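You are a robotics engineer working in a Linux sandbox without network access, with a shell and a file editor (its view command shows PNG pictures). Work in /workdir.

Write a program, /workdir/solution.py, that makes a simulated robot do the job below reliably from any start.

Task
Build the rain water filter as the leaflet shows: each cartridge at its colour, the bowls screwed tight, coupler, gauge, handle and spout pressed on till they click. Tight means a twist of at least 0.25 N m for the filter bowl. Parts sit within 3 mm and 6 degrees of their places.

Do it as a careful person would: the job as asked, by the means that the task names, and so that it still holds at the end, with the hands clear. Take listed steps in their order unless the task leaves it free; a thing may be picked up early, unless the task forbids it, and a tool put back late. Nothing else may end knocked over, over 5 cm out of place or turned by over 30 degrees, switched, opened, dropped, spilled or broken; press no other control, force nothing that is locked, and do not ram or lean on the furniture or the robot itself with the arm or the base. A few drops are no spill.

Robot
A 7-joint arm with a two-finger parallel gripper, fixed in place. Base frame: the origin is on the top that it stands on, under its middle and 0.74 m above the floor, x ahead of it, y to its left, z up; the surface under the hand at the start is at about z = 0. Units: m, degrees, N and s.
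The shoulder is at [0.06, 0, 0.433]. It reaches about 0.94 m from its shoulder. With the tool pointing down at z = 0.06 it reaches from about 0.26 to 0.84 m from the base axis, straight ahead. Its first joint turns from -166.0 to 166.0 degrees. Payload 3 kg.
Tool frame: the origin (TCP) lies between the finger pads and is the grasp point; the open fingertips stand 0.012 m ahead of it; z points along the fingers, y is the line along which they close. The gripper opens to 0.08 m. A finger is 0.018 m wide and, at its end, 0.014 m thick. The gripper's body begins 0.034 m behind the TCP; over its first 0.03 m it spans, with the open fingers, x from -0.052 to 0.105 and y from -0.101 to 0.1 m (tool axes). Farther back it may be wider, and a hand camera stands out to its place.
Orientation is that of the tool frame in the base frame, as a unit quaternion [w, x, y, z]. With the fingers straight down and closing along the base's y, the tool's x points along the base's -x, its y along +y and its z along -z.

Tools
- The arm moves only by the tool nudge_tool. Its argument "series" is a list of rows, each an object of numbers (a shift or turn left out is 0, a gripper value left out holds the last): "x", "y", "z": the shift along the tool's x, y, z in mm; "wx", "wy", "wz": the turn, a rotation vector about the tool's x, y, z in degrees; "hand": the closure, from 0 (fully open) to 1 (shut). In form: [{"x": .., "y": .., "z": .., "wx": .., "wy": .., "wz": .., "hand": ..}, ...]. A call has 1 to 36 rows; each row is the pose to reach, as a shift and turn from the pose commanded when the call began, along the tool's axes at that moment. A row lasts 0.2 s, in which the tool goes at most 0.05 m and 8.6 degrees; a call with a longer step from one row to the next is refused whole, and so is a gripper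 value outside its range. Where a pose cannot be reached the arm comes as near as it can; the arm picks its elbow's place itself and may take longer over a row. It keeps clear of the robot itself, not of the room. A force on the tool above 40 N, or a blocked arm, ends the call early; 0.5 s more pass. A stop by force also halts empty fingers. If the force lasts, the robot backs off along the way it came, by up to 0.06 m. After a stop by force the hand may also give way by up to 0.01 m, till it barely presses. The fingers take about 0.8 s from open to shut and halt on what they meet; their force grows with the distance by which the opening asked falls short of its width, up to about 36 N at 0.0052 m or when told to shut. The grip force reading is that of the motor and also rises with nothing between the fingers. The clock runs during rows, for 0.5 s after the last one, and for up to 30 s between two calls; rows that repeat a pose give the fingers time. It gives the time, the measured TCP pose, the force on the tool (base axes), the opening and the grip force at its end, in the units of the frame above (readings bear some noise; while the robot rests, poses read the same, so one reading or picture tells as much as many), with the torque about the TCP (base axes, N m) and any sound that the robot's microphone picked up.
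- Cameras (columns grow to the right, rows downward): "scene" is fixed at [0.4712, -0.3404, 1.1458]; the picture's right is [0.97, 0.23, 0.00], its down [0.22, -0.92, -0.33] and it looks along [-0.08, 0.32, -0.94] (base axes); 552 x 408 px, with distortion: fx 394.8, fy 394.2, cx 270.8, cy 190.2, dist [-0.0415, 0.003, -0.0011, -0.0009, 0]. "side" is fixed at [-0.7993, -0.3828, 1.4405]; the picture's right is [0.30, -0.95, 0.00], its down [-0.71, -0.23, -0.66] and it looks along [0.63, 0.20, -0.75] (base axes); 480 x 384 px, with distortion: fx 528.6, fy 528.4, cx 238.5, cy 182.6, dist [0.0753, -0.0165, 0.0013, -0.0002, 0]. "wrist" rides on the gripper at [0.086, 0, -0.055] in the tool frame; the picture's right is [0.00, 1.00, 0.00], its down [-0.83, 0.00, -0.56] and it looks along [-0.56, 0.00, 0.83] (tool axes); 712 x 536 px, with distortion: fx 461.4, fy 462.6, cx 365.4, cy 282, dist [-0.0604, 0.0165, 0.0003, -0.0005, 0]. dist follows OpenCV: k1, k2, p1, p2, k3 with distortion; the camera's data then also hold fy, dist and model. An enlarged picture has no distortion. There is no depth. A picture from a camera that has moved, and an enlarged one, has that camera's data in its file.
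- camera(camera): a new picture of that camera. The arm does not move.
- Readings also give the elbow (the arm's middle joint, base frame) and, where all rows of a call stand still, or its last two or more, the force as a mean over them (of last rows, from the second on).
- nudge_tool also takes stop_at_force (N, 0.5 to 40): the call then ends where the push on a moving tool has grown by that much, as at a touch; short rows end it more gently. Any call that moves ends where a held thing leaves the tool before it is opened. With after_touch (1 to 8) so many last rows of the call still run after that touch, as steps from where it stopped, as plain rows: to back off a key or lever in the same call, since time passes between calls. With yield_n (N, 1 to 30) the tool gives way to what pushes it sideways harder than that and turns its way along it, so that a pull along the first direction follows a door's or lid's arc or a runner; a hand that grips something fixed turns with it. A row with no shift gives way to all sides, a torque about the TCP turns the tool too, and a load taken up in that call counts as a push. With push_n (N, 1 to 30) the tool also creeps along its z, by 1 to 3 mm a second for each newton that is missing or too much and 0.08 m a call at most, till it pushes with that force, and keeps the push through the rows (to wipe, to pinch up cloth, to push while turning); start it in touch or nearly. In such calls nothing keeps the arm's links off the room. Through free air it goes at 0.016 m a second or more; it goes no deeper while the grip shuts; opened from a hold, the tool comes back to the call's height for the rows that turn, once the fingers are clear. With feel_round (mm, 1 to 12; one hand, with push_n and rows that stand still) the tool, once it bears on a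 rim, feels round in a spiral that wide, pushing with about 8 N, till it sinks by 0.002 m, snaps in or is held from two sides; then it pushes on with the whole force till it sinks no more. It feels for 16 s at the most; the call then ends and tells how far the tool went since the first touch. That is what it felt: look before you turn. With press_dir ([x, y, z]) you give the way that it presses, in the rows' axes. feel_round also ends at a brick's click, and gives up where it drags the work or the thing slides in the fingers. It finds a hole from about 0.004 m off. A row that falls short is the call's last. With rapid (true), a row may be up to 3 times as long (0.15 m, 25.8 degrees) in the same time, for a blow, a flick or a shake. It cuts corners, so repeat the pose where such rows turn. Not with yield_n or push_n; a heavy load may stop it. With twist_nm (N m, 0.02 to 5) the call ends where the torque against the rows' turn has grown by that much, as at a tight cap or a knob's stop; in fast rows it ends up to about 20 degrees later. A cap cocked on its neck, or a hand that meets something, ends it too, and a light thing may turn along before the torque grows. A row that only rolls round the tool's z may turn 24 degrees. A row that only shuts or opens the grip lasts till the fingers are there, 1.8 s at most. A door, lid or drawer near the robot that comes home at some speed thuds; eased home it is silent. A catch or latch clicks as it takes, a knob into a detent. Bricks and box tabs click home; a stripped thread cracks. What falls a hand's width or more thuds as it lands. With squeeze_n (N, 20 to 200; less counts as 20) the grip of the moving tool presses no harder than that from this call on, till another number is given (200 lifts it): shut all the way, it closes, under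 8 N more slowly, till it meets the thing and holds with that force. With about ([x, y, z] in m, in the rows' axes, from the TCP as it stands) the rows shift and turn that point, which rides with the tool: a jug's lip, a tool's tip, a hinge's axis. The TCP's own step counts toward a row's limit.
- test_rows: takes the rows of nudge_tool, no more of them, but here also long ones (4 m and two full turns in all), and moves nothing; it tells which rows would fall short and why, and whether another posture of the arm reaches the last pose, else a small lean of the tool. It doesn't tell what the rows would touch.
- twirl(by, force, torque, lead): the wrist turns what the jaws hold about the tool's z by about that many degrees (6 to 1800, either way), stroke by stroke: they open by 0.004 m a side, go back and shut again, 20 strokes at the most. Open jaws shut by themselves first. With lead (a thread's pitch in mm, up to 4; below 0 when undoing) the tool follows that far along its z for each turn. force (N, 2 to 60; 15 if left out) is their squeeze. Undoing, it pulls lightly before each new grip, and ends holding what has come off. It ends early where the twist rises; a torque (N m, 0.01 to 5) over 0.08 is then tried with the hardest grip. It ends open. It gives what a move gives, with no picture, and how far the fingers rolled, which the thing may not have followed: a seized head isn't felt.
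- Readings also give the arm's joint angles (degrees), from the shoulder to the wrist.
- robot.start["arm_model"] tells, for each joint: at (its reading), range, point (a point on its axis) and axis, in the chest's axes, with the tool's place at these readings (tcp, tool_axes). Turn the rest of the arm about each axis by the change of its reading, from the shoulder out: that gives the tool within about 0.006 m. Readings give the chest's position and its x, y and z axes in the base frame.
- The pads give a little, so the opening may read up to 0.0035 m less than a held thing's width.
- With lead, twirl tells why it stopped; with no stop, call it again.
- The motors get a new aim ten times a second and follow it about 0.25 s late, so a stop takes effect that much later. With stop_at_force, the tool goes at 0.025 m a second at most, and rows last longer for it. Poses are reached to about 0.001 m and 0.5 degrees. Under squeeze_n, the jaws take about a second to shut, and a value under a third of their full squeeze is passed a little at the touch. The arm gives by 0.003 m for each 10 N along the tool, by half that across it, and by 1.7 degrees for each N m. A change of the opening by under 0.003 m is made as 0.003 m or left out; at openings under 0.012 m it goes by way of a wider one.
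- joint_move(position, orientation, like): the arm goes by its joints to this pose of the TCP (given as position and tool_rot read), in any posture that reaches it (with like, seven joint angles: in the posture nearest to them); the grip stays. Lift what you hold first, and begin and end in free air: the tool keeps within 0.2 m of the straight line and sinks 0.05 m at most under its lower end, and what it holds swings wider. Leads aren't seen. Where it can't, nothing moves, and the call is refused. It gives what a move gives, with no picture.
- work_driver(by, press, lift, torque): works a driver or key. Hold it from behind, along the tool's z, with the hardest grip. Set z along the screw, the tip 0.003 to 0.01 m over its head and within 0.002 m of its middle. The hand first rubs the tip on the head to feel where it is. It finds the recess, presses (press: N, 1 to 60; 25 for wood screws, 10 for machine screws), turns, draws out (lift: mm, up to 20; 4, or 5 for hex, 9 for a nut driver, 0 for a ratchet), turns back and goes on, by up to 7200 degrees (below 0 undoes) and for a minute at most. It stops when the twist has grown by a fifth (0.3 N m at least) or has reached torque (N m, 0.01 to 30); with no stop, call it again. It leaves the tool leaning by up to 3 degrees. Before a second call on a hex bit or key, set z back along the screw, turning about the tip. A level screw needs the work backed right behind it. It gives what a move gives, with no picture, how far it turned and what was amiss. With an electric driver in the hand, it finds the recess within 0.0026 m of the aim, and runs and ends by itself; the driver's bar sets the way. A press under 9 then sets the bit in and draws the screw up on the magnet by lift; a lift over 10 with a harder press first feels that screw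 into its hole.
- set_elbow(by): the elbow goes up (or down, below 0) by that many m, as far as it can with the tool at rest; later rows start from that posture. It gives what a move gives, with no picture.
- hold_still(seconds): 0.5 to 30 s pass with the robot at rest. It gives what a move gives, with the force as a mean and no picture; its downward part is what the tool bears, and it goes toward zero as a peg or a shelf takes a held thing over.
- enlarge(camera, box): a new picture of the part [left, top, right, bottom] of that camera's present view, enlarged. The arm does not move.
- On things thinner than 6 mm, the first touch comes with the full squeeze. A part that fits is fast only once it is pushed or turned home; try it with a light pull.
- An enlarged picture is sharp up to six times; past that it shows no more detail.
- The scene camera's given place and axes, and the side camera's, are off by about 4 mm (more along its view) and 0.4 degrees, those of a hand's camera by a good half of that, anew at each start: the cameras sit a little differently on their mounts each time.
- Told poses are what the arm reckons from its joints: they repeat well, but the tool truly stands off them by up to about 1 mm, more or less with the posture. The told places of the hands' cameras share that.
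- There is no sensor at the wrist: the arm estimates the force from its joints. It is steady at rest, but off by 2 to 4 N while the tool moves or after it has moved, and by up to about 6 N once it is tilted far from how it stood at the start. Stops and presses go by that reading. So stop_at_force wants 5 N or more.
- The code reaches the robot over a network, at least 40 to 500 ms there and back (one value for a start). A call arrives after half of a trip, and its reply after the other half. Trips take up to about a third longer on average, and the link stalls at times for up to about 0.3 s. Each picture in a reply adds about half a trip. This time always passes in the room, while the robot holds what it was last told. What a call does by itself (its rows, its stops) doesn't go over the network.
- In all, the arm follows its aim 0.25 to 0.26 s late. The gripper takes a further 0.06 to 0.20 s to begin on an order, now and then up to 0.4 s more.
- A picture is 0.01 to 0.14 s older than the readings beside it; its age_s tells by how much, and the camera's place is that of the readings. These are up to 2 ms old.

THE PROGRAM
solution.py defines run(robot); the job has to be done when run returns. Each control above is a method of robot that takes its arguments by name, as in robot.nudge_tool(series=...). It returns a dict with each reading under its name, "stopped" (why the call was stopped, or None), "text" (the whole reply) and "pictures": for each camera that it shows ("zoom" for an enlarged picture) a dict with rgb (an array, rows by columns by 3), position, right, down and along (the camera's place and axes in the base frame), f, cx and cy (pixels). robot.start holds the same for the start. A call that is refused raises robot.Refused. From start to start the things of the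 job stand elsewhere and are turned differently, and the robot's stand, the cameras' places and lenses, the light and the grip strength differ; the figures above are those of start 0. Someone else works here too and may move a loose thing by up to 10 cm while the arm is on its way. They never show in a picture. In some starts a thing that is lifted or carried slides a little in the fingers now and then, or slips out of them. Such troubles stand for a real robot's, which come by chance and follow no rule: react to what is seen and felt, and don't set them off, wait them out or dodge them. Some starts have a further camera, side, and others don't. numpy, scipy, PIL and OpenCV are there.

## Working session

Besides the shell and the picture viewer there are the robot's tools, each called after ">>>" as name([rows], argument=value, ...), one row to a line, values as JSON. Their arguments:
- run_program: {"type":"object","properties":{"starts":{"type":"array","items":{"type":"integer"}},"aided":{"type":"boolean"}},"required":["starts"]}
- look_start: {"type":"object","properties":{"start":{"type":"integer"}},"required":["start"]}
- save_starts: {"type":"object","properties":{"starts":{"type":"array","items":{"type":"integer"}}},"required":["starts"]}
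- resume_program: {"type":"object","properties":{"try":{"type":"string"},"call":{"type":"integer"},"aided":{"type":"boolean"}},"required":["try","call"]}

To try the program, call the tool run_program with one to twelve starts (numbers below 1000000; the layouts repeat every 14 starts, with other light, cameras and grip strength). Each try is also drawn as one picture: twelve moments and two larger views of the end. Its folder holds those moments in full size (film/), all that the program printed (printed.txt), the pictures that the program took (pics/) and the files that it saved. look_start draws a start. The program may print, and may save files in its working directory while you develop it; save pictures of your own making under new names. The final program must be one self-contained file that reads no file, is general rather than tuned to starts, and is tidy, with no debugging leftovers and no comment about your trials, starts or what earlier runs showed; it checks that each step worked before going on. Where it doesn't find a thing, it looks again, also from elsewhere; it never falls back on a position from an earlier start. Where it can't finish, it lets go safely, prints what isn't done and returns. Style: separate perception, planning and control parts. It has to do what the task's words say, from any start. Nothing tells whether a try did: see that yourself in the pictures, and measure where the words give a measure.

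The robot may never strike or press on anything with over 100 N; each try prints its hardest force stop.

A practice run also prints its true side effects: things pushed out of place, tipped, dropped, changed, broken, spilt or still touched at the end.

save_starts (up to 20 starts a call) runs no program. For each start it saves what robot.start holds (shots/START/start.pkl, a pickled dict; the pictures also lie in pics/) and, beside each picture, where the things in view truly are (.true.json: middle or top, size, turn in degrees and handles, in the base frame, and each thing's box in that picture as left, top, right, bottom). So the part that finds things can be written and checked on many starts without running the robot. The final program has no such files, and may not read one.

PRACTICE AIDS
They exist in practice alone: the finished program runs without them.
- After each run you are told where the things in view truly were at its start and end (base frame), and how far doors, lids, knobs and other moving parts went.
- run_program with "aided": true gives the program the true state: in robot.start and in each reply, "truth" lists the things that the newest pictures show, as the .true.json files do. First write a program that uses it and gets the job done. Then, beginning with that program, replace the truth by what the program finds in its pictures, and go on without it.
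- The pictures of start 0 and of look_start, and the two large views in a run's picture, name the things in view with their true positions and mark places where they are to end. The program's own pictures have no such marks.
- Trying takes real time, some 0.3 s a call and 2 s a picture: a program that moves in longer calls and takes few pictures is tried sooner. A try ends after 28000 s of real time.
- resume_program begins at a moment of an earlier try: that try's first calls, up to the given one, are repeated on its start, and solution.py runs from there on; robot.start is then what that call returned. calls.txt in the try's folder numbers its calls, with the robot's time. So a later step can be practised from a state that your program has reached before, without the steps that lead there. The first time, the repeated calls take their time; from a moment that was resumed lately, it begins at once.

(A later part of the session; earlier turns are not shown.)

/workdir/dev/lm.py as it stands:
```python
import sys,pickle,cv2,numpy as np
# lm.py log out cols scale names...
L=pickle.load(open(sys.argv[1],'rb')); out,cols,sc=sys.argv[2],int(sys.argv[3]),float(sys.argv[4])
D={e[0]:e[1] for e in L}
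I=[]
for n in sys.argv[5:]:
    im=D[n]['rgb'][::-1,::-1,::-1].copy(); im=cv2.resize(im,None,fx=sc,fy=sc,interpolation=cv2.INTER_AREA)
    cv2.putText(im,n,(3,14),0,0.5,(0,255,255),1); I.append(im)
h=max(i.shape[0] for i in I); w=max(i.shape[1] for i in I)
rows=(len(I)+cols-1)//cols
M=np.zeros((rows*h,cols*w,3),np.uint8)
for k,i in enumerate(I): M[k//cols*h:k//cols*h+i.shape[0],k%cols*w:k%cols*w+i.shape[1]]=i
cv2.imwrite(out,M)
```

```bash
cd /workdir && grep -v "^[a-z_ ]*:" runs/009_start4/printed.txt | cut -c1-125 | head -22; python3 dev/lm.py runs/009_start4/log.pkl /tmp/m.png 4 0.62 seal_shut seal_up cart_up cart_over plug_up plug_over plug_in bowl_up bowl_over bowl_low bowl_in bowl_done
```

```text
seal at [0.4448, -0.0225, 0.0269] F [1.2, 0.3, 1.4] T 0.14 gap 0.07 0.1 
 shut [0.4448, -0.0225, 0.027] F [1.1, 0.3, 1.4] T 0.13 gap 0.0587 1.2 {'mean force': [1.22, 0.28, 1.41]}
 up [0.444, -0.0221, 0.1773] F [1.4, 0.9, -0.1] T 0.06 gap 0.0565 0.1 
seal over [0.3791, 0.0745, 0.0888] F [0.1, 0.5, 0.6] T 0.11 gap 0.0565 0.1 
 in [0.3783, 0.0741, 0.0535] F [1.1, 0.5, 1.0] T 0.18 gap 0.0565 0.0 
cart at [0.6279, 0.2124, 0.0747] F [1.3, -0.5, 2.0] T 0.08 gap 0.0596 0.0 
 shut [0.6278, 0.2127, 0.0749] F [1.1, -0.7, 2.4] T 0.11 gap 0.0378 34.8 {'mean force': [1.13, -0.57, 2.29]}
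 up [0.6269, 0.2121, 0.2254] F [1.2, 0.9, -1.0] T 0.06 gap 0.0378 34.7 
cart over [0.3783, 0.0747, 0.1609] F [0.7, 0.0, 0.8] T 0.16 gap 0.0378 35.4 
 in [0.3788, 0.0747, 0.1326] F [0.4, 1.6, 1.3] T 0.05 gap 0.0378 35.2 {'stopped': "stopped in row 1: the force on the tool ch
 press [0.3787, 0.0747, 0.1326] F [-2.5, 1.1, 12.0] T 0.03 gap 0.0378 35.0 
plug at [0.322, -0.1648, 0.027] F [1.3, 0.9, 1.8] T 0.18 gap 0.0299 0.2 
 shut [0.3219, -0.1648, 0.027] F [0.6, 0.3, 1.6] T 0.15 gap 0.0128 34.8 {'mean force': [0.5, 0.43, 1.3]}
 up [0.3219, -0.1654, 0.1773] F [1.0, 0.7, -1.5] T 0.13 gap 0.0128 34.7 
plug over [0.3792, 0.0739, 0.1834] F [0.2, 0.6, 0.9] T 0.07 gap 0.0128 35.0 
 in [0.3799, 0.0747, 0.1704] F [-0.2, 0.8, 3.5] T 0.01 gap 0.0128 35.0 {'stopped': "stopped in row 1: the force on the tool c
 press [0.3793, 0.0741, 0.1695] F [-2.1, 0.0, 16.2] T -0.01 gap 0.0128 34.9 
bowl at [0.6559, 0.3271, 0.1107] F [1.5, 0.8, 1.2] T 0.19 gap 0.0799 0.0 
 shut [0.6561, 0.327, 0.1109] F [1.5, 0.8, 1.5] T 0.2 gap 0.0583 35.1 {'mean force': [1.5, 0.74, 1.34]}
 up [0.6565, 0.3278, 0.2611] F [1.1, -0.4, -0.5] T 0.03 gap 0.0583 34.6 
bowl over [0.3784, 0.0742, 0.2947] F [0.6, 0.1, 0.7] T 0.13 gap 0.0583 34.7 
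 low [0.3786, 0.0744, 0.1852] F [0.6, 1.0, -0.4] T 0.16 gap 0.0583 34.8 
```

View /tmp/m.png

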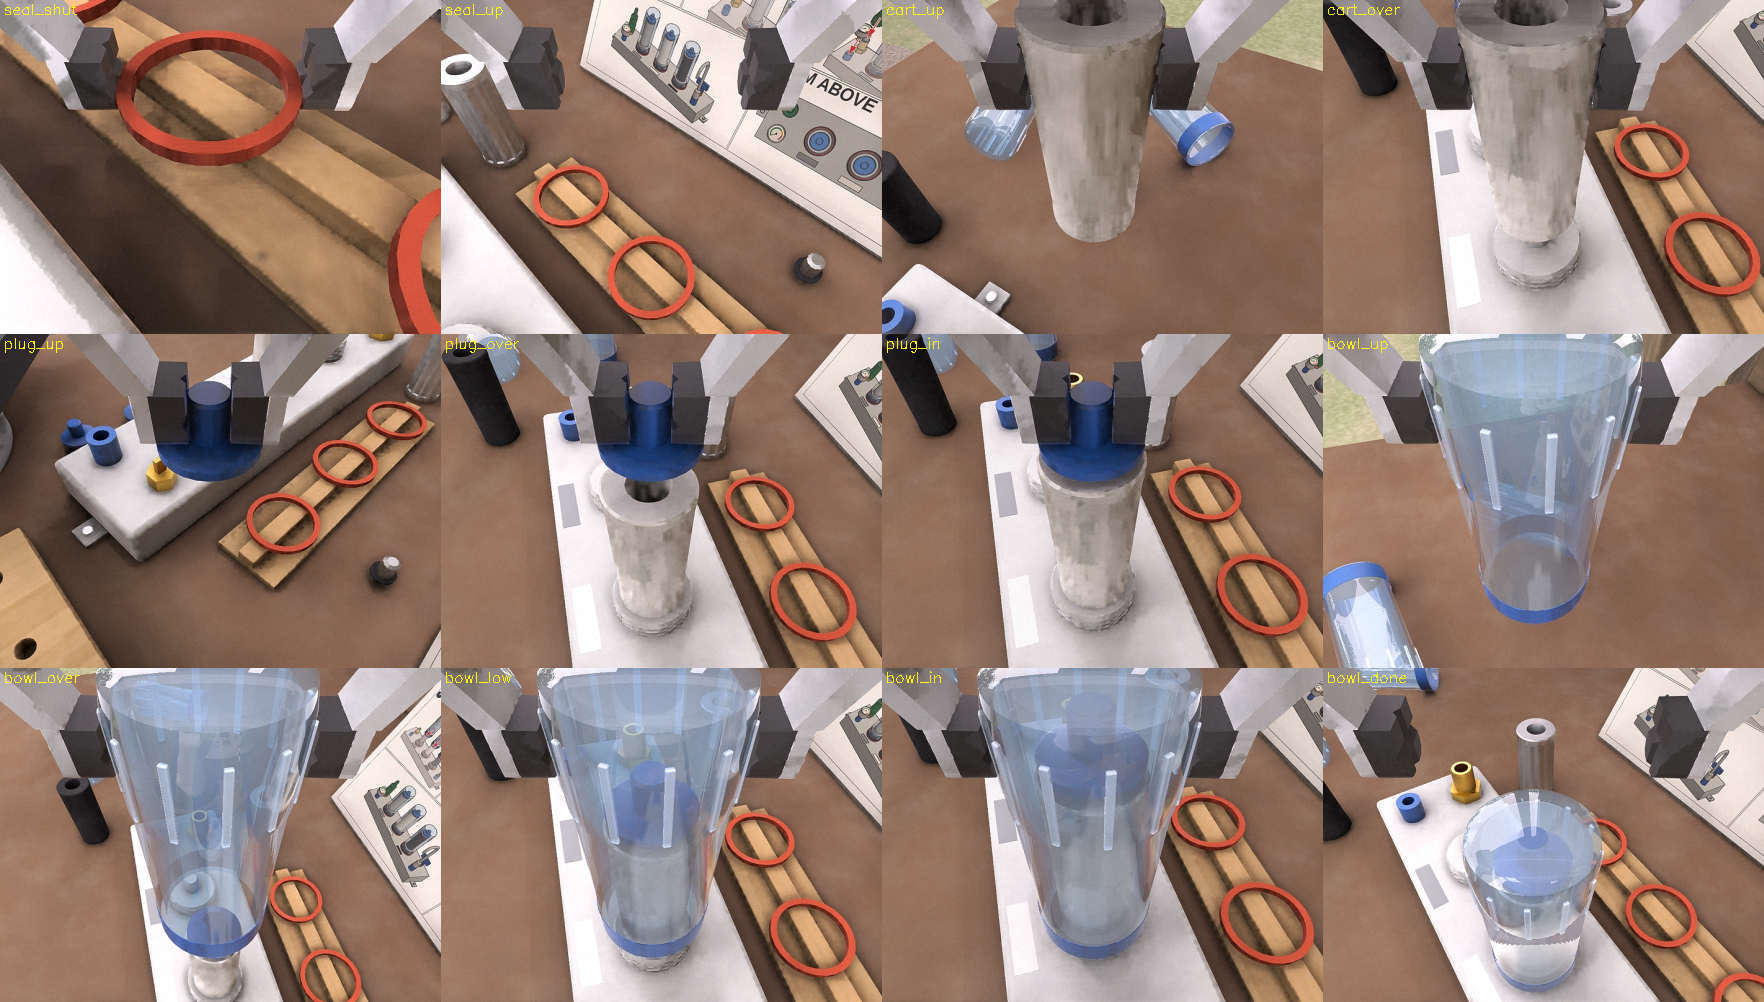

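```bash
cd /workdir && ls -la . src dev && wc -l src/* dev/*
```

```text
.:
total 72
drwxr-xr-x  8 agent agent  4096 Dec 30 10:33 .
drwxr-xr-x 22 root  root   4096 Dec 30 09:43 ..
drwxr-xr-x  2 agent agent  4096 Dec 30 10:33 dev
drwxr-xr-x  2 agent agent  4096 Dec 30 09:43 pics
drwxr-xr-x 10 agent agent  4096 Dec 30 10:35 runs
drwxr-xr-x 16 agent agent  4096 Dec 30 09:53 shots
-rw-r--r--  1 agent agent 34803 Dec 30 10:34 solution.py
drwxr-xr-x  2 agent agent  4096 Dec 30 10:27 src
drwxr-xr-x  3 agent agent  4096 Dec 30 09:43 start0

dev:
total 64
drwxr-xr-x 2 agent agent 4096 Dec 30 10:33 .
drwxr-xr-x 8 agent agent 4096 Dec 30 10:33 ..
-rw-r--r-- 1 agent agent 3489 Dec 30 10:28 bundle.py
-rw-r--r-- 1 agent agent 2145 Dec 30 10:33 exp_lib.py
-rw-r--r-- 1 agent agent 2198 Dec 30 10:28 explore_lib.py
-rw-r--r-- 1 agent agent  982 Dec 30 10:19 fk_test.py
-rw-r--r-- 1 agent agent 1367 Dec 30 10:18 kin0.py
-rw-r--r-- 1 agent agent  236 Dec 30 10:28 lib.py
-rw-r--r-- 1 agent agent  626 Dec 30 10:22 lm.py
-rwxr-xr-x 1 agent agent  115 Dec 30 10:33 mk.sh
-rw-r--r-- 1 agent agent  596 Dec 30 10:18 mont.py
-rw-r--r-- 1 agent agent 2114 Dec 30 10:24 ortho.py
-rw-r--r-- 1 agent agent  879 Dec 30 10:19 t1.py
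-rw-r--r-- 1 agent agent  606 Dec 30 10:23 t2.py
-rw-r--r-- 1 agent agent 1508 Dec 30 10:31 t3.py
-rw-r--r-- 1 agent agent 1501 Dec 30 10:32 t4.py

src:
total 44
drwxr-xr-x 2 agent agent 4096 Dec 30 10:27 .
drwxr-xr-x 8 agent agent 4096 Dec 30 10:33 ..
-rw-r--r-- 1 agent agent 8155 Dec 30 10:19 a_geometry.py
-rw-r--r-- 1 agent agent 7692 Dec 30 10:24 b_solids.py
-rw-r--r-- 1 agent agent 4005 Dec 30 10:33 c_kit.py
-rw-r--r-- 1 agent agent 5089 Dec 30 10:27 d_view.py
-rw-r--r-- 1 agent agent 6109 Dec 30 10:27 e_fit.py
  206 src/a_geometry.py
  160 src/b_solids.py
   75 src/c_kit.py
   94 src/d_view.py
  111 src/e_fit.py
   44 dev/bundle.py
   30 dev/exp_lib.py
   44 dev/explore_lib.py
   15 dev/fk_test.py
   26 dev/kin0.py
    3 dev/lib.py
   13 dev/lm.py
    3 dev/mk.sh
   12 dev/mont.py
   32 dev/ortho.py
   17 dev/t1.py
   12 dev/t2.py
   22 dev/t3.py
   21 dev/t4.py
  940 total
```

```bash
cd /workdir && cat src/a_geometry.py src/b_solids.py src/c_kit.py
```

```text
"""Builds the rain water filter of the leaflet with a 7-joint arm and its hand camera.

The file has five parts: geometry, the kit's shapes, perception, planning and control.
Lengths are metres and angles degrees unless a name says otherwise.
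"""
import itertools
import math

import cv2
import numpy as np
from scipy import ndimage
from scipy.optimize import least_squares
from scipy.spatial.transform import Rotation

# ======================================================================================
# Geometry: poses and the arm's kinematics
# ======================================================================================

X, Y, Z = np.eye(3)


def unit(v):
    v = np.asarray(v, float)
    return v / np.linalg.norm(v, axis=-1, keepdims=True)


def wrap(angle):
    return (angle + 180.0) % 360.0 - 180.0


def heading(angle):
    return np.array([math.cos(math.radians(angle)), math.sin(math.radians(angle)), 0.0])


def bearing(v):
    return math.degrees(math.atan2(v[1], v[0]))


def angle_between(a, b):
    return math.degrees(math.acos(np.clip(unit(a) @ unit(b), -1.0, 1.0)))


def turn(axis, angle):
    return Rotation.from_rotvec(unit(axis) * angle, degrees=True).as_matrix()


def turn_onto(a, b):
    """The least rotation that takes direction a to direction b."""
    axis = np.cross(a, b)
    if np.linalg.norm(axis) < 1e-9:
        return np.eye(3) if np.dot(a, b) > 0 else turn(axes_about(a)[:, 0], 180.0)
    return turn(axis, angle_between(a, b))


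def axes_about(z, x=None):
    """A rotation with the given z axis, and its x axis as near to x as it can be."""
    z = unit(z)
    if x is None:
        x = X if abs(z[0]) < 0.9 else Y
    x = unit(x - z * (z @ x))
    return np.column_stack([x, np.cross(z, x), z])


def rotation_vector(matrix):
    return Rotation.from_matrix(matrix).as_rotvec(degrees=True)


class Pose:
    """A rigid transform: position p and rotation R."""

    def __init__(self, p=(0.0, 0.0, 0.0), R=None):
        self.p = np.array(p, float)
        self.R = np.eye(3) if R is None else np.array(R, float)

    def __matmul__(self, other):
        return Pose(self.p + self.R @ other.p, self.R @ other.R)

    def __call__(self, points):
        return np.asarray(points, float) @ self.R.T + self.p

    @property
    def axis(self):
        return self.R[:, 2]

    def inverse(self):
        return Pose(-self.R.T @ self.p, self.R.T)

    def shifted(self, by):
        return Pose(self.p + by, self.R)

    def ahead(self, by):
        return self.shifted(self.axis * by)

    def turned(self, rotation, about):
        return Pose(about + rotation @ (self.p - about), rotation @ self.R)

    def towards(self, other, share):
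        vector = rotation_vector(self.R.T @ other.R) * share
        return Pose(self.p + (other.p - self.p) * share,
                    self.R @ Rotation.from_rotvec(vector, degrees=True).as_matrix())

    def gap_to(self, other):
        """Distance and angle to another pose."""
        return (float(np.linalg.norm(other.p - self.p)),
                float(np.linalg.norm(rotation_vector(self.R.T @ other.R))))

    def quaternion(self):
        x, y, z, w = Rotation.from_matrix(self.R).as_quat()
        return [float(w), float(x), float(y), float(z)]

    @staticmethod
    def of_reading(reading):
        w, x, y, z = reading["tool_rot"]
        return Pose(reading["position"], Rotation.from_quat([x, y, z, w]).as_matrix())


class Arm:
    """Forward and inverse kinematics, in the joint angles that the readings give."""

    LINKS = [(0.0, 0.0, 0), (0.0, 0.0, -90), (0.0, 0.316, 90), (0.0825, 0.0, 90),
             (-0.0825, 0.384, -90), (0.0, 0.0, 90), (0.088, 0.0, 90)]
    SIGN = np.array([1, 1, 1, -1, 1, -1, 1])
    ZERO = np.array([0, 0, 0, 0, 0, 180, 0])
    FLANGE = Pose((0.0, 0.0, 0.207), np.diag([-1.0, -1.0, 1.0]))

    def __init__(self, start):
        model = start["arm_model"]
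        self.shoulder = np.round(np.add(start["chest position"], model["point"][0]), 3)
        self.low, self.high = np.array(model["range"], float).T

    def _link_turn(self, index, radians):
        twist = math.radians(self.LINKS[index][2])
        ct, st = round(math.cos(twist)), round(math.sin(twist))
        c, s = np.cos(radians), np.sin(radians)
        rows = [c, -s, 0 * c, s * ct, c * ct, 0 * c - st, s * st, c * st, 0 * c + ct]
        return np.stack(rows, -1).reshape(np.shape(radians) + (3, 3))

    def frames(self, q):
        """Origins (n, 8, 3) and rotations (n, 8, 3, 3) of the seven links and the tool."""
        angles = np.radians(np.atleast_2d(q) * self.SIGN + self.ZERO)
        p = np.tile(self.shoulder, (len(angles), 1))
        R = np.tile(np.eye(3), (len(angles), 1, 1))
        origins, rotations = [], []
        for index, (across, along, _) in enumerate(self.LINKS):
            p = p + R[:, :, 0] * across
            R = R @ self._link_turn(index, angles[:, index])
            p = p + R[:, :, 2] * along
            origins.append(p)
            rotations.append(R)
        origins.append(p + R @ self.FLANGE.p)
        rotations.append(R @ self.FLANGE.R)
        return np.stack(origins, 1), np.stack(rotations, 1)

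    def tool(self, q):
        origins, rotations = self.frames(q)
        return Pose(origins[0, -1], rotations[0, -1])

    def margin(self, q):
        """Degrees to the nearest joint limit."""
        return np.minimum(q - self.low, self.high - q).min(axis=-1)

    def postures(self, pose, step=2.0):
        """All postures (n, 7) that reach a tool pose, for a sweep of the last joint."""
        flange = pose @ self.FLANGE.inverse()
        q7 = np.tile(np.radians(np.arange(self.low[6], self.high[6], step)), 4)
        branch6 = np.repeat([1.0, -1.0, 1.0, -1.0], len(q7) // 4)
        branch2 = np.repeat([1.0, 1.0, -1.0, -1.0], len(q7) // 4)
        R6 = flange.R @ np.swapaxes(self._link_turn(6, q7), 1, 2)
        back = self.shoulder - (flange.p - R6[:, :, 0] * self.LINKS[6][0])
        upper, fore, offset = self.LINKS[2][1], self.LINKS[4][1], self.LINKS[3][0]
        a, b = math.hypot(upper, offset), math.hypot(fore, offset)
        with np.errstate(invalid="ignore"):
            bend = np.arccos(((back ** 2).sum(1) - a * a - b * b) / (2 * a * b))
            q4 = -bend - math.atan2(offset, upper) - math.atan2(offset, fore)
            side = offset - offset * np.cos(q4) - upper * np.sin(q4)
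            down = offset * np.sin(q4) - upper * np.cos(q4) - fore
            back6 = np.einsum("nij,ni->nj", R6, back)
            q6 = (np.arctan2(back6[:, 0], back6[:, 1])
                  + branch6 * np.arccos(down / np.hypot(back6[:, 0], back6[:, 1])))
        R5 = R6 @ np.swapaxes(self._link_turn(5, q6), 1, 2)
        back5 = np.einsum("nij,ni->nj", R5, back)
        q5 = np.arctan2(-back5[:, 1] / side, back5[:, 0] / side)
        R3 = R5 @ np.swapaxes(self._link_turn(3, q4) @ self._link_turn(4, q5), 1, 2)
        q2 = branch2 * np.arccos(np.clip(R3[:, 2, 2], -1, 1))
        q1 = np.arctan2(branch2 * R3[:, 1, 2], branch2 * R3[:, 0, 2])
        q3 = np.arctan2(branch2 * R3[:, 2, 1], -branch2 * R3[:, 2, 0])
        q = (np.degrees(np.column_stack([q1, q2, q3, q4, q5, q6, q7])) - self.ZERO) * self.SIGN
        q[:, :6] = wrap(q[:, :6])
        q = q[np.isfinite(q).all(1)]
        return q[self.margin(q) > 0]

    def follow(self, q, pose):
        """The posture that the least joint motion from q brings to a pose, or None."""
        q = np.array(q, float)
        for _ in range(30):
            origins, rotations = self.frames(q)
            p, R = origins[0, -1], rotations[0, -1]
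            error = np.concatenate([pose.p - p, 0.3 * np.radians(rotation_vector(pose.R @ R.T))])
            if np.linalg.norm(error) < 2e-4:
                return q
            axes = rotations[0, :7, :, 2] * self.SIGN[:, None]
            jacobian = np.vstack([np.cross(axes, p - origins[0, :7]).T, 0.3 * axes.T])
            change = jacobian.T @ np.linalg.solve(jacobian @ jacobian.T + 1e-5 * np.eye(6), error)
            q = np.clip(q + np.degrees(change) / max(1.0, np.abs(change).max() / 0.2),
                        self.low, self.high)
        return None


# ======================================================================================
# Shapes: solids that know their distance field and the edges that a camera sees of them
# ======================================================================================

def line_points(a, b, spacing):
    """Points along a line, with its direction at each."""
    count = max(2, int(np.linalg.norm(b - a) / spacing))
    share = (np.arange(count)[:, None] + 0.5) / count
    return a + (b - a) * share, np.tile(unit(b - a), (count, 1))


class Lathe:
    """A solid of revolution about an upright axis; its outline is given as (r, z) in mm."""

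    CELL = 0.00025

    def __init__(self, outline, at=(0, 0, 0), plain=()):
        self.outline = np.array(outline, float) / 1000
        self.at = np.array(at, float) / 1000
        self.plain = plain  # corners of the outline that show no edge
        self.radius = self.outline[:, 0].max()
        self.bottom, self.top = self.outline[:, 1].min(), self.outline[:, 1].max()
        self.bounds = self.at + [[-self.radius, -self.radius, self.bottom],
                                 [self.radius, self.radius, self.top]]
        self._field = None

    def _distance_field(self):
        r, z = np.meshgrid(np.arange(0, self.radius + 2 * self.CELL, self.CELL),
                           np.arange(self.bottom - self.CELL, self.top + 2 * self.CELL, self.CELL))
        nearest, inside = np.full(r.shape, 1.0), np.zeros(r.shape, bool)
        for (r0, z0), (r1, z1) in zip(self.outline, np.roll(self.outline, -1, 0)):
            if r0 == r1 == 0:
                continue
            share = np.clip(((r - r0) * (r1 - r0) + (z - z0) * (z1 - z0))
                            / ((r1 - r0) ** 2 + (z1 - z0) ** 2), 0, 1)
            nearest = np.minimum(nearest, np.hypot(r - r0 - share * (r1 - r0), z - z0 - share * (z1 - z0)))
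            if z0 != z1:
                inside ^= ((z0 > z) != (z1 > z)) & (r < r0 + (z - z0) * (r1 - r0) / (z1 - z0))
        return np.where(inside, -nearest, nearest)

    def distance(self, points):
        if self._field is None:
            self._field = self._distance_field()
        local = points - self.at
        column = np.hypot(local[..., 0], local[..., 1]) / self.CELL
        row = (local[..., 2] - self.bottom) / self.CELL + 1
        near_column = np.minimum(column, self._field.shape[1] - 1)
        near_row = np.clip(row, 0, self._field.shape[0] - 1)
        field = self._field[(near_row + 0.5).astype(int), (near_column + 0.5).astype(int)]
        beyond = np.hypot(column - near_column, row - near_row) * self.CELL
        return np.where(beyond > 0, np.hypot(field, beyond), field)

    def edges(self, eye, spacing):
        eye = eye - self.at
        found = []
        for index, (r, z) in enumerate(self.outline):
            if r > 0 and index not in self.plain:
                angle = np.linspace(0, 2 * np.pi, max(12, int(2 * np.pi * r / spacing)), False)
                c, s = np.cos(angle), np.sin(angle)
                found.append((np.column_stack([r * c, r * s, 0 * c + z]), np.column_stack([-s, c, 0 * c])))
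        for (r0, z0), (r1, z1) in zip(self.outline, self.outline[1:]):
            if z1 - z0 < 0.0015 or min(r0, r1) == 0:
                continue
            cosine = (r0 + (r1 - r0) / (z1 - z0) * (eye[2] - z0)) / max(np.hypot(*eye[:2]), 1e-6)
            for side in (-1, 1) if abs(cosine) < 1 else ():
                out = heading(bearing(eye) + side * math.degrees(math.acos(cosine)))
                found.append(line_points(out * r0 + Z * z0, out * r1 + Z * z1, spacing))
        return [(points + self.at, tangents) for points, tangents in found]


class Block:
    """A box between two corners (mm), with edges rounded to the given radius."""

    def __init__(self, low, high, rounding=0.0):
        self.bounds = np.array([low, high], float) / 1000
        self.rounding = rounding / 1000
        self.centre = self.bounds.mean(0)
        self.half = (self.bounds[1] - self.bounds[0]) / 2 - self.rounding

    def distance(self, points):
        beyond = np.abs(points - self.centre) - self.half
        outside = np.maximum(beyond, 0)
        return np.sqrt((outside * outside).sum(-1)) + np.minimum(beyond.max(-1), 0) - self.rounding

    def edges(self, eye, spacing):
        found = []
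        for along, signs in itertools.product(range(3), itertools.product((-1, 1), repeat=2)):
            out = np.insert(np.array(signs, float), along, 0.0)
            way = np.eye(3)[along]
            middle = self.centre + out * self.half
            normal = unit(np.cross(way, eye - middle))
            normal *= np.sign(normal @ out)
            if (normal * out < 0).any():
                if self.rounding > 0:
                    continue
                normal = unit(out)
            middle = middle + normal * self.rounding
            found.append(line_points(middle - way * self.half, middle + way * self.half, spacing))
        return found


class Pipe:
    """A round pipe along a path of points (mm)."""

    def __init__(self, path, radius):
        self.path = np.array(path, float) / 1000
        self.radius = radius / 1000
        self.bounds = np.array([self.path.min(0) - self.radius, self.path.max(0) + self.radius])

    def distance(self, points):
        nearest = np.full(points.shape[:-1], 9.0)
        for a, b in zip(self.path, self.path[1:]):
            share = np.clip((points - a) @ (b - a) / ((b - a) @ (b - a)), 0, 1)
            nearest = np.minimum(nearest, np.linalg.norm(points - a - share[..., None] * (b - a), axis=-1))
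        return nearest - self.radius

    def edges(self, eye, spacing):
        found = []
        for a, b in zip(self.path, self.path[1:]):
            out = unit(np.cross(b - a, eye - a)) * self.radius
            found += [line_points(a + out, b + out, spacing), line_points(a - out, b - out, spacing)]
        return found


class Shape:
    """A rigid body: solids whose edges are looked for, and solids that are only in the way."""

    def __init__(self, *seen, unseen=()):
        self.seen, self.solids = list(seen), list(seen) + list(unseen)
        corners = np.concatenate([solid.bounds for solid in self.solids])
        self.bounds = np.array([corners.min(0), corners.max(0)])
        self.centre = self.bounds.mean(0)
        self.size = np.linalg.norm(self.bounds[1] - self.centre)

    def corners(self):
        return np.array(list(itertools.product(*self.bounds.T)))

    def distance(self, points):
        return np.min([solid.distance(points) for solid in self.solids], axis=0)

    def edges(self, eye, spacing):
        found = [edge for solid in self.seen for edge in solid.edges(eye, spacing)]
        return np.concatenate([e[0] for e in found]), np.concatenate([e[1] for e in found])

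    def hides(self, points, eye, skin=-0.0003):
        """Which of the points lie behind this body for the eye (all in the body's frame)."""
        hidden = np.zeros(len(points), bool)
        rays = eye - points
        rays[np.abs(rays) < 1e-9] = 1e-9
        for solid in self.solids:
            grown = solid.bounds + np.array([[-1], [1]]) * max(skin, 0)
            cuts = (grown[:, None] - points) / rays
            enter, leave = np.maximum(cuts.min(0).max(1), 0), np.minimum(cuts.max(0).min(1), 1)
            crossing = np.flatnonzero((enter < leave) & ~hidden)
            share = enter[crossing, None] + np.outer((leave - enter)[crossing], np.linspace(0, 1, 40) ** 1.5)
            samples = points[crossing, None] + share[..., None] * rays[crossing, None]
            hidden[crossing] = solid.distance(samples).min(1, initial=1.0) < skin
        return hidden


# ======================================================================================
# The kit and the hand, as shapes (mm)
# ======================================================================================

def cylinder(radius, bottom, top, at=(0, 0, 0)):
    return Lathe([(0, bottom), (radius, bottom), (radius, top), (0, top)], at)


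def tube(inner, outer, bottom, top, at=(0, 0, 0), plain=()):
    return Lathe([(inner, bottom), (outer, bottom), (outer, top), (inner, top)], at, plain)


def at_mm(place):
    return (1000 * place[0], 1000 * place[1], 0)


# The manifold's x runs to its inlet, its y to the side with the colour labels.
DECK, BOSS_TOP, SPIGOT_TOP = 0.040, 0.058, 0.076
BOSS_X = (0.095, 0.0, -0.095)
INLET, GAUGE_PORT = (0.180, -0.028, 0.072), (0.180, 0.028, 0.058)
TAP_STEM, SPOUT_PORT = (-0.168, -0.030, 0.064), (-0.182, 0.026, 0.062)
LABEL_Y = 0.0435
THREAD_PITCH = 3.0

BODY = Block((-220, -55, 0), (220, 55, 39.7), 4)
BOSSES = [Lathe([(0, 40), (24, 40), (24, 56), (23, 58), (7.4, 58), (7.4, 72), (5.8, 76), (0, 76)],
                at_mm((x, 0)), plain=(1, 2)) for x in BOSS_X]
LABELS = [Block((1000 * x - 22, 37, 39.9), (1000 * x + 22, 50, 40.1)) for x in BOSS_X]
INLET_PIPE = Lathe([(6.5, 50), (10.55, 50), (10.55, 68.7), (9.4, 72), (6.5, 72)], at_mm(INLET), plain=(0, 2))
GAUGE_SOCKET = tube(5.5, 11, 40, 58, at_mm(GAUGE_PORT), plain=(0,))
SPOUT_SOCKET = tube(6.5, 12, 40, 62, at_mm(SPOUT_PORT), plain=(0,))
BLADE = Block((-172.5, -32.5, 51), (-163.5, -27.5, 64), 0.7)
NUTS = [cylinder(15, 40, 50, at_mm(INLET)), cylinder(11, 40, 52, at_mm(TAP_STEM))]
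TABS = Block((-242, -11, 0), (242, 11, 7))
MANIFOLD = Shape(*BOSSES, *LABELS, INLET_PIPE, GAUGE_SOCKET, SPOUT_SOCKET, BLADE, unseen=[BODY, TABS, *NUTS])

# A part's origin is the middle of its foot, its z its axis as it is built in.
SEAL = Shape(tube(25.1, 29.7, 0, 4.5))
CARTRIDGE = Shape(tube(9, 18.8, 0, 90))
PLUG = Shape(Lathe([(0, 0), (6.5, 0), (8, 2), (8, 10), (17.5, 10), (17.5, 13), (7, 14), (7, 27), (6, 28),
                    (0, 28)], plain=(2, 3)))
STRAINER = Shape(Lathe([(0, 0), (5, 0), (6, 2), (6, 10), (9.8, 10), (9.8, 12), (6.15, 12), (6.15, 26), (3.9, 28),
                        (0, 28)], plain=(2, 3)))
BOWL = Shape(tube(24.6, 29.3, 0, 17, plain=(3,)),
             Lathe([(24.6, 17), (28.2, 17), (28.2, 125), (22, 130), (0, 130), (0, 126), (24.6, 124)],
                   plain=(0, 1, 3, 6)))
COUPLER = Shape(Lathe([(11, 0), (15.9, 0), (15.9, 19), (14.7, 21), (14.7, 47), (7.45, 51), (6.2, 57), (7.45, 57),
                       (6.2, 65), (7.45, 65), (5.8, 73), (0, 73), (0, 42), (11, 42)], plain=(0, 2, 3, 6, 8, 13)))
GAUGE = Shape(Lathe([(0, 0), (5, 0), (5, 16), (9, 16), (9, 23), (20, 23), (20, 38), (17.7, 38), (0, 38)]))
HANDLE = Shape(Block((-23, -4.4, 16), (23, 4.4, 32), 2), Block((-10, -8, 0), (10, 8, 16.5), 0.7))
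NECK = [(0, 0, 44), (0, 0, 125), (0.8, 0, 132), (4, 0, 139.5), (11, 0, 147), (20, 0, 151.3), (30, 0, 152.3),
        (40, 0, 151.3), (49, 0, 147), (56, 0, 139.5), (59.2, 0, 132), (60, 0, 125), (60, 0, 117)]
SPOUT = Shape(Lathe([(0, 0), (6, 0), (6, 18), (11, 18), (11, 42), (4.8, 46), (0, 46)]), Pipe(NECK, 4.8))

# The furniture of the job: the block of fittings, the seals' rack and the leaflet's board.
HOLDER_TOP, HOLDER_PITCH = 0.025, 0.062
HOLDER = Shape(Block((-94, -94, 0), (94, 94, 25)))
RACK_TOP = 0.016
RACK = Shape(Block((-140, -29, 0), (140, 29, 7)), Block((-141, -8, 7), (141, 8, 16)))
BOARD = Shape(Block((-210, -2, 0), (210, 0, 300)))
BOARD_LEAN = 30.0

JAW_RANGE, FINGER_TIP, PAD_HEEL = 0.08, 0.012, -0.006


def fingers(gap):
    """The two fingers at an opening, in the tool's frame."""
    half, solids = 500 * gap, []
    for side in (-1, 1):
        for width, inner, outer, back, front in ((9, 0, 15, -6, 12), (11, 8, 19, -14, -6), (12, 10, 25, -34, -14)):
            near, far = sorted((side * (half + inner), side * (half + outer)))
            solids.append(Block((-width, near, back), (width, far, front)))
    return Shape(*solids)
```

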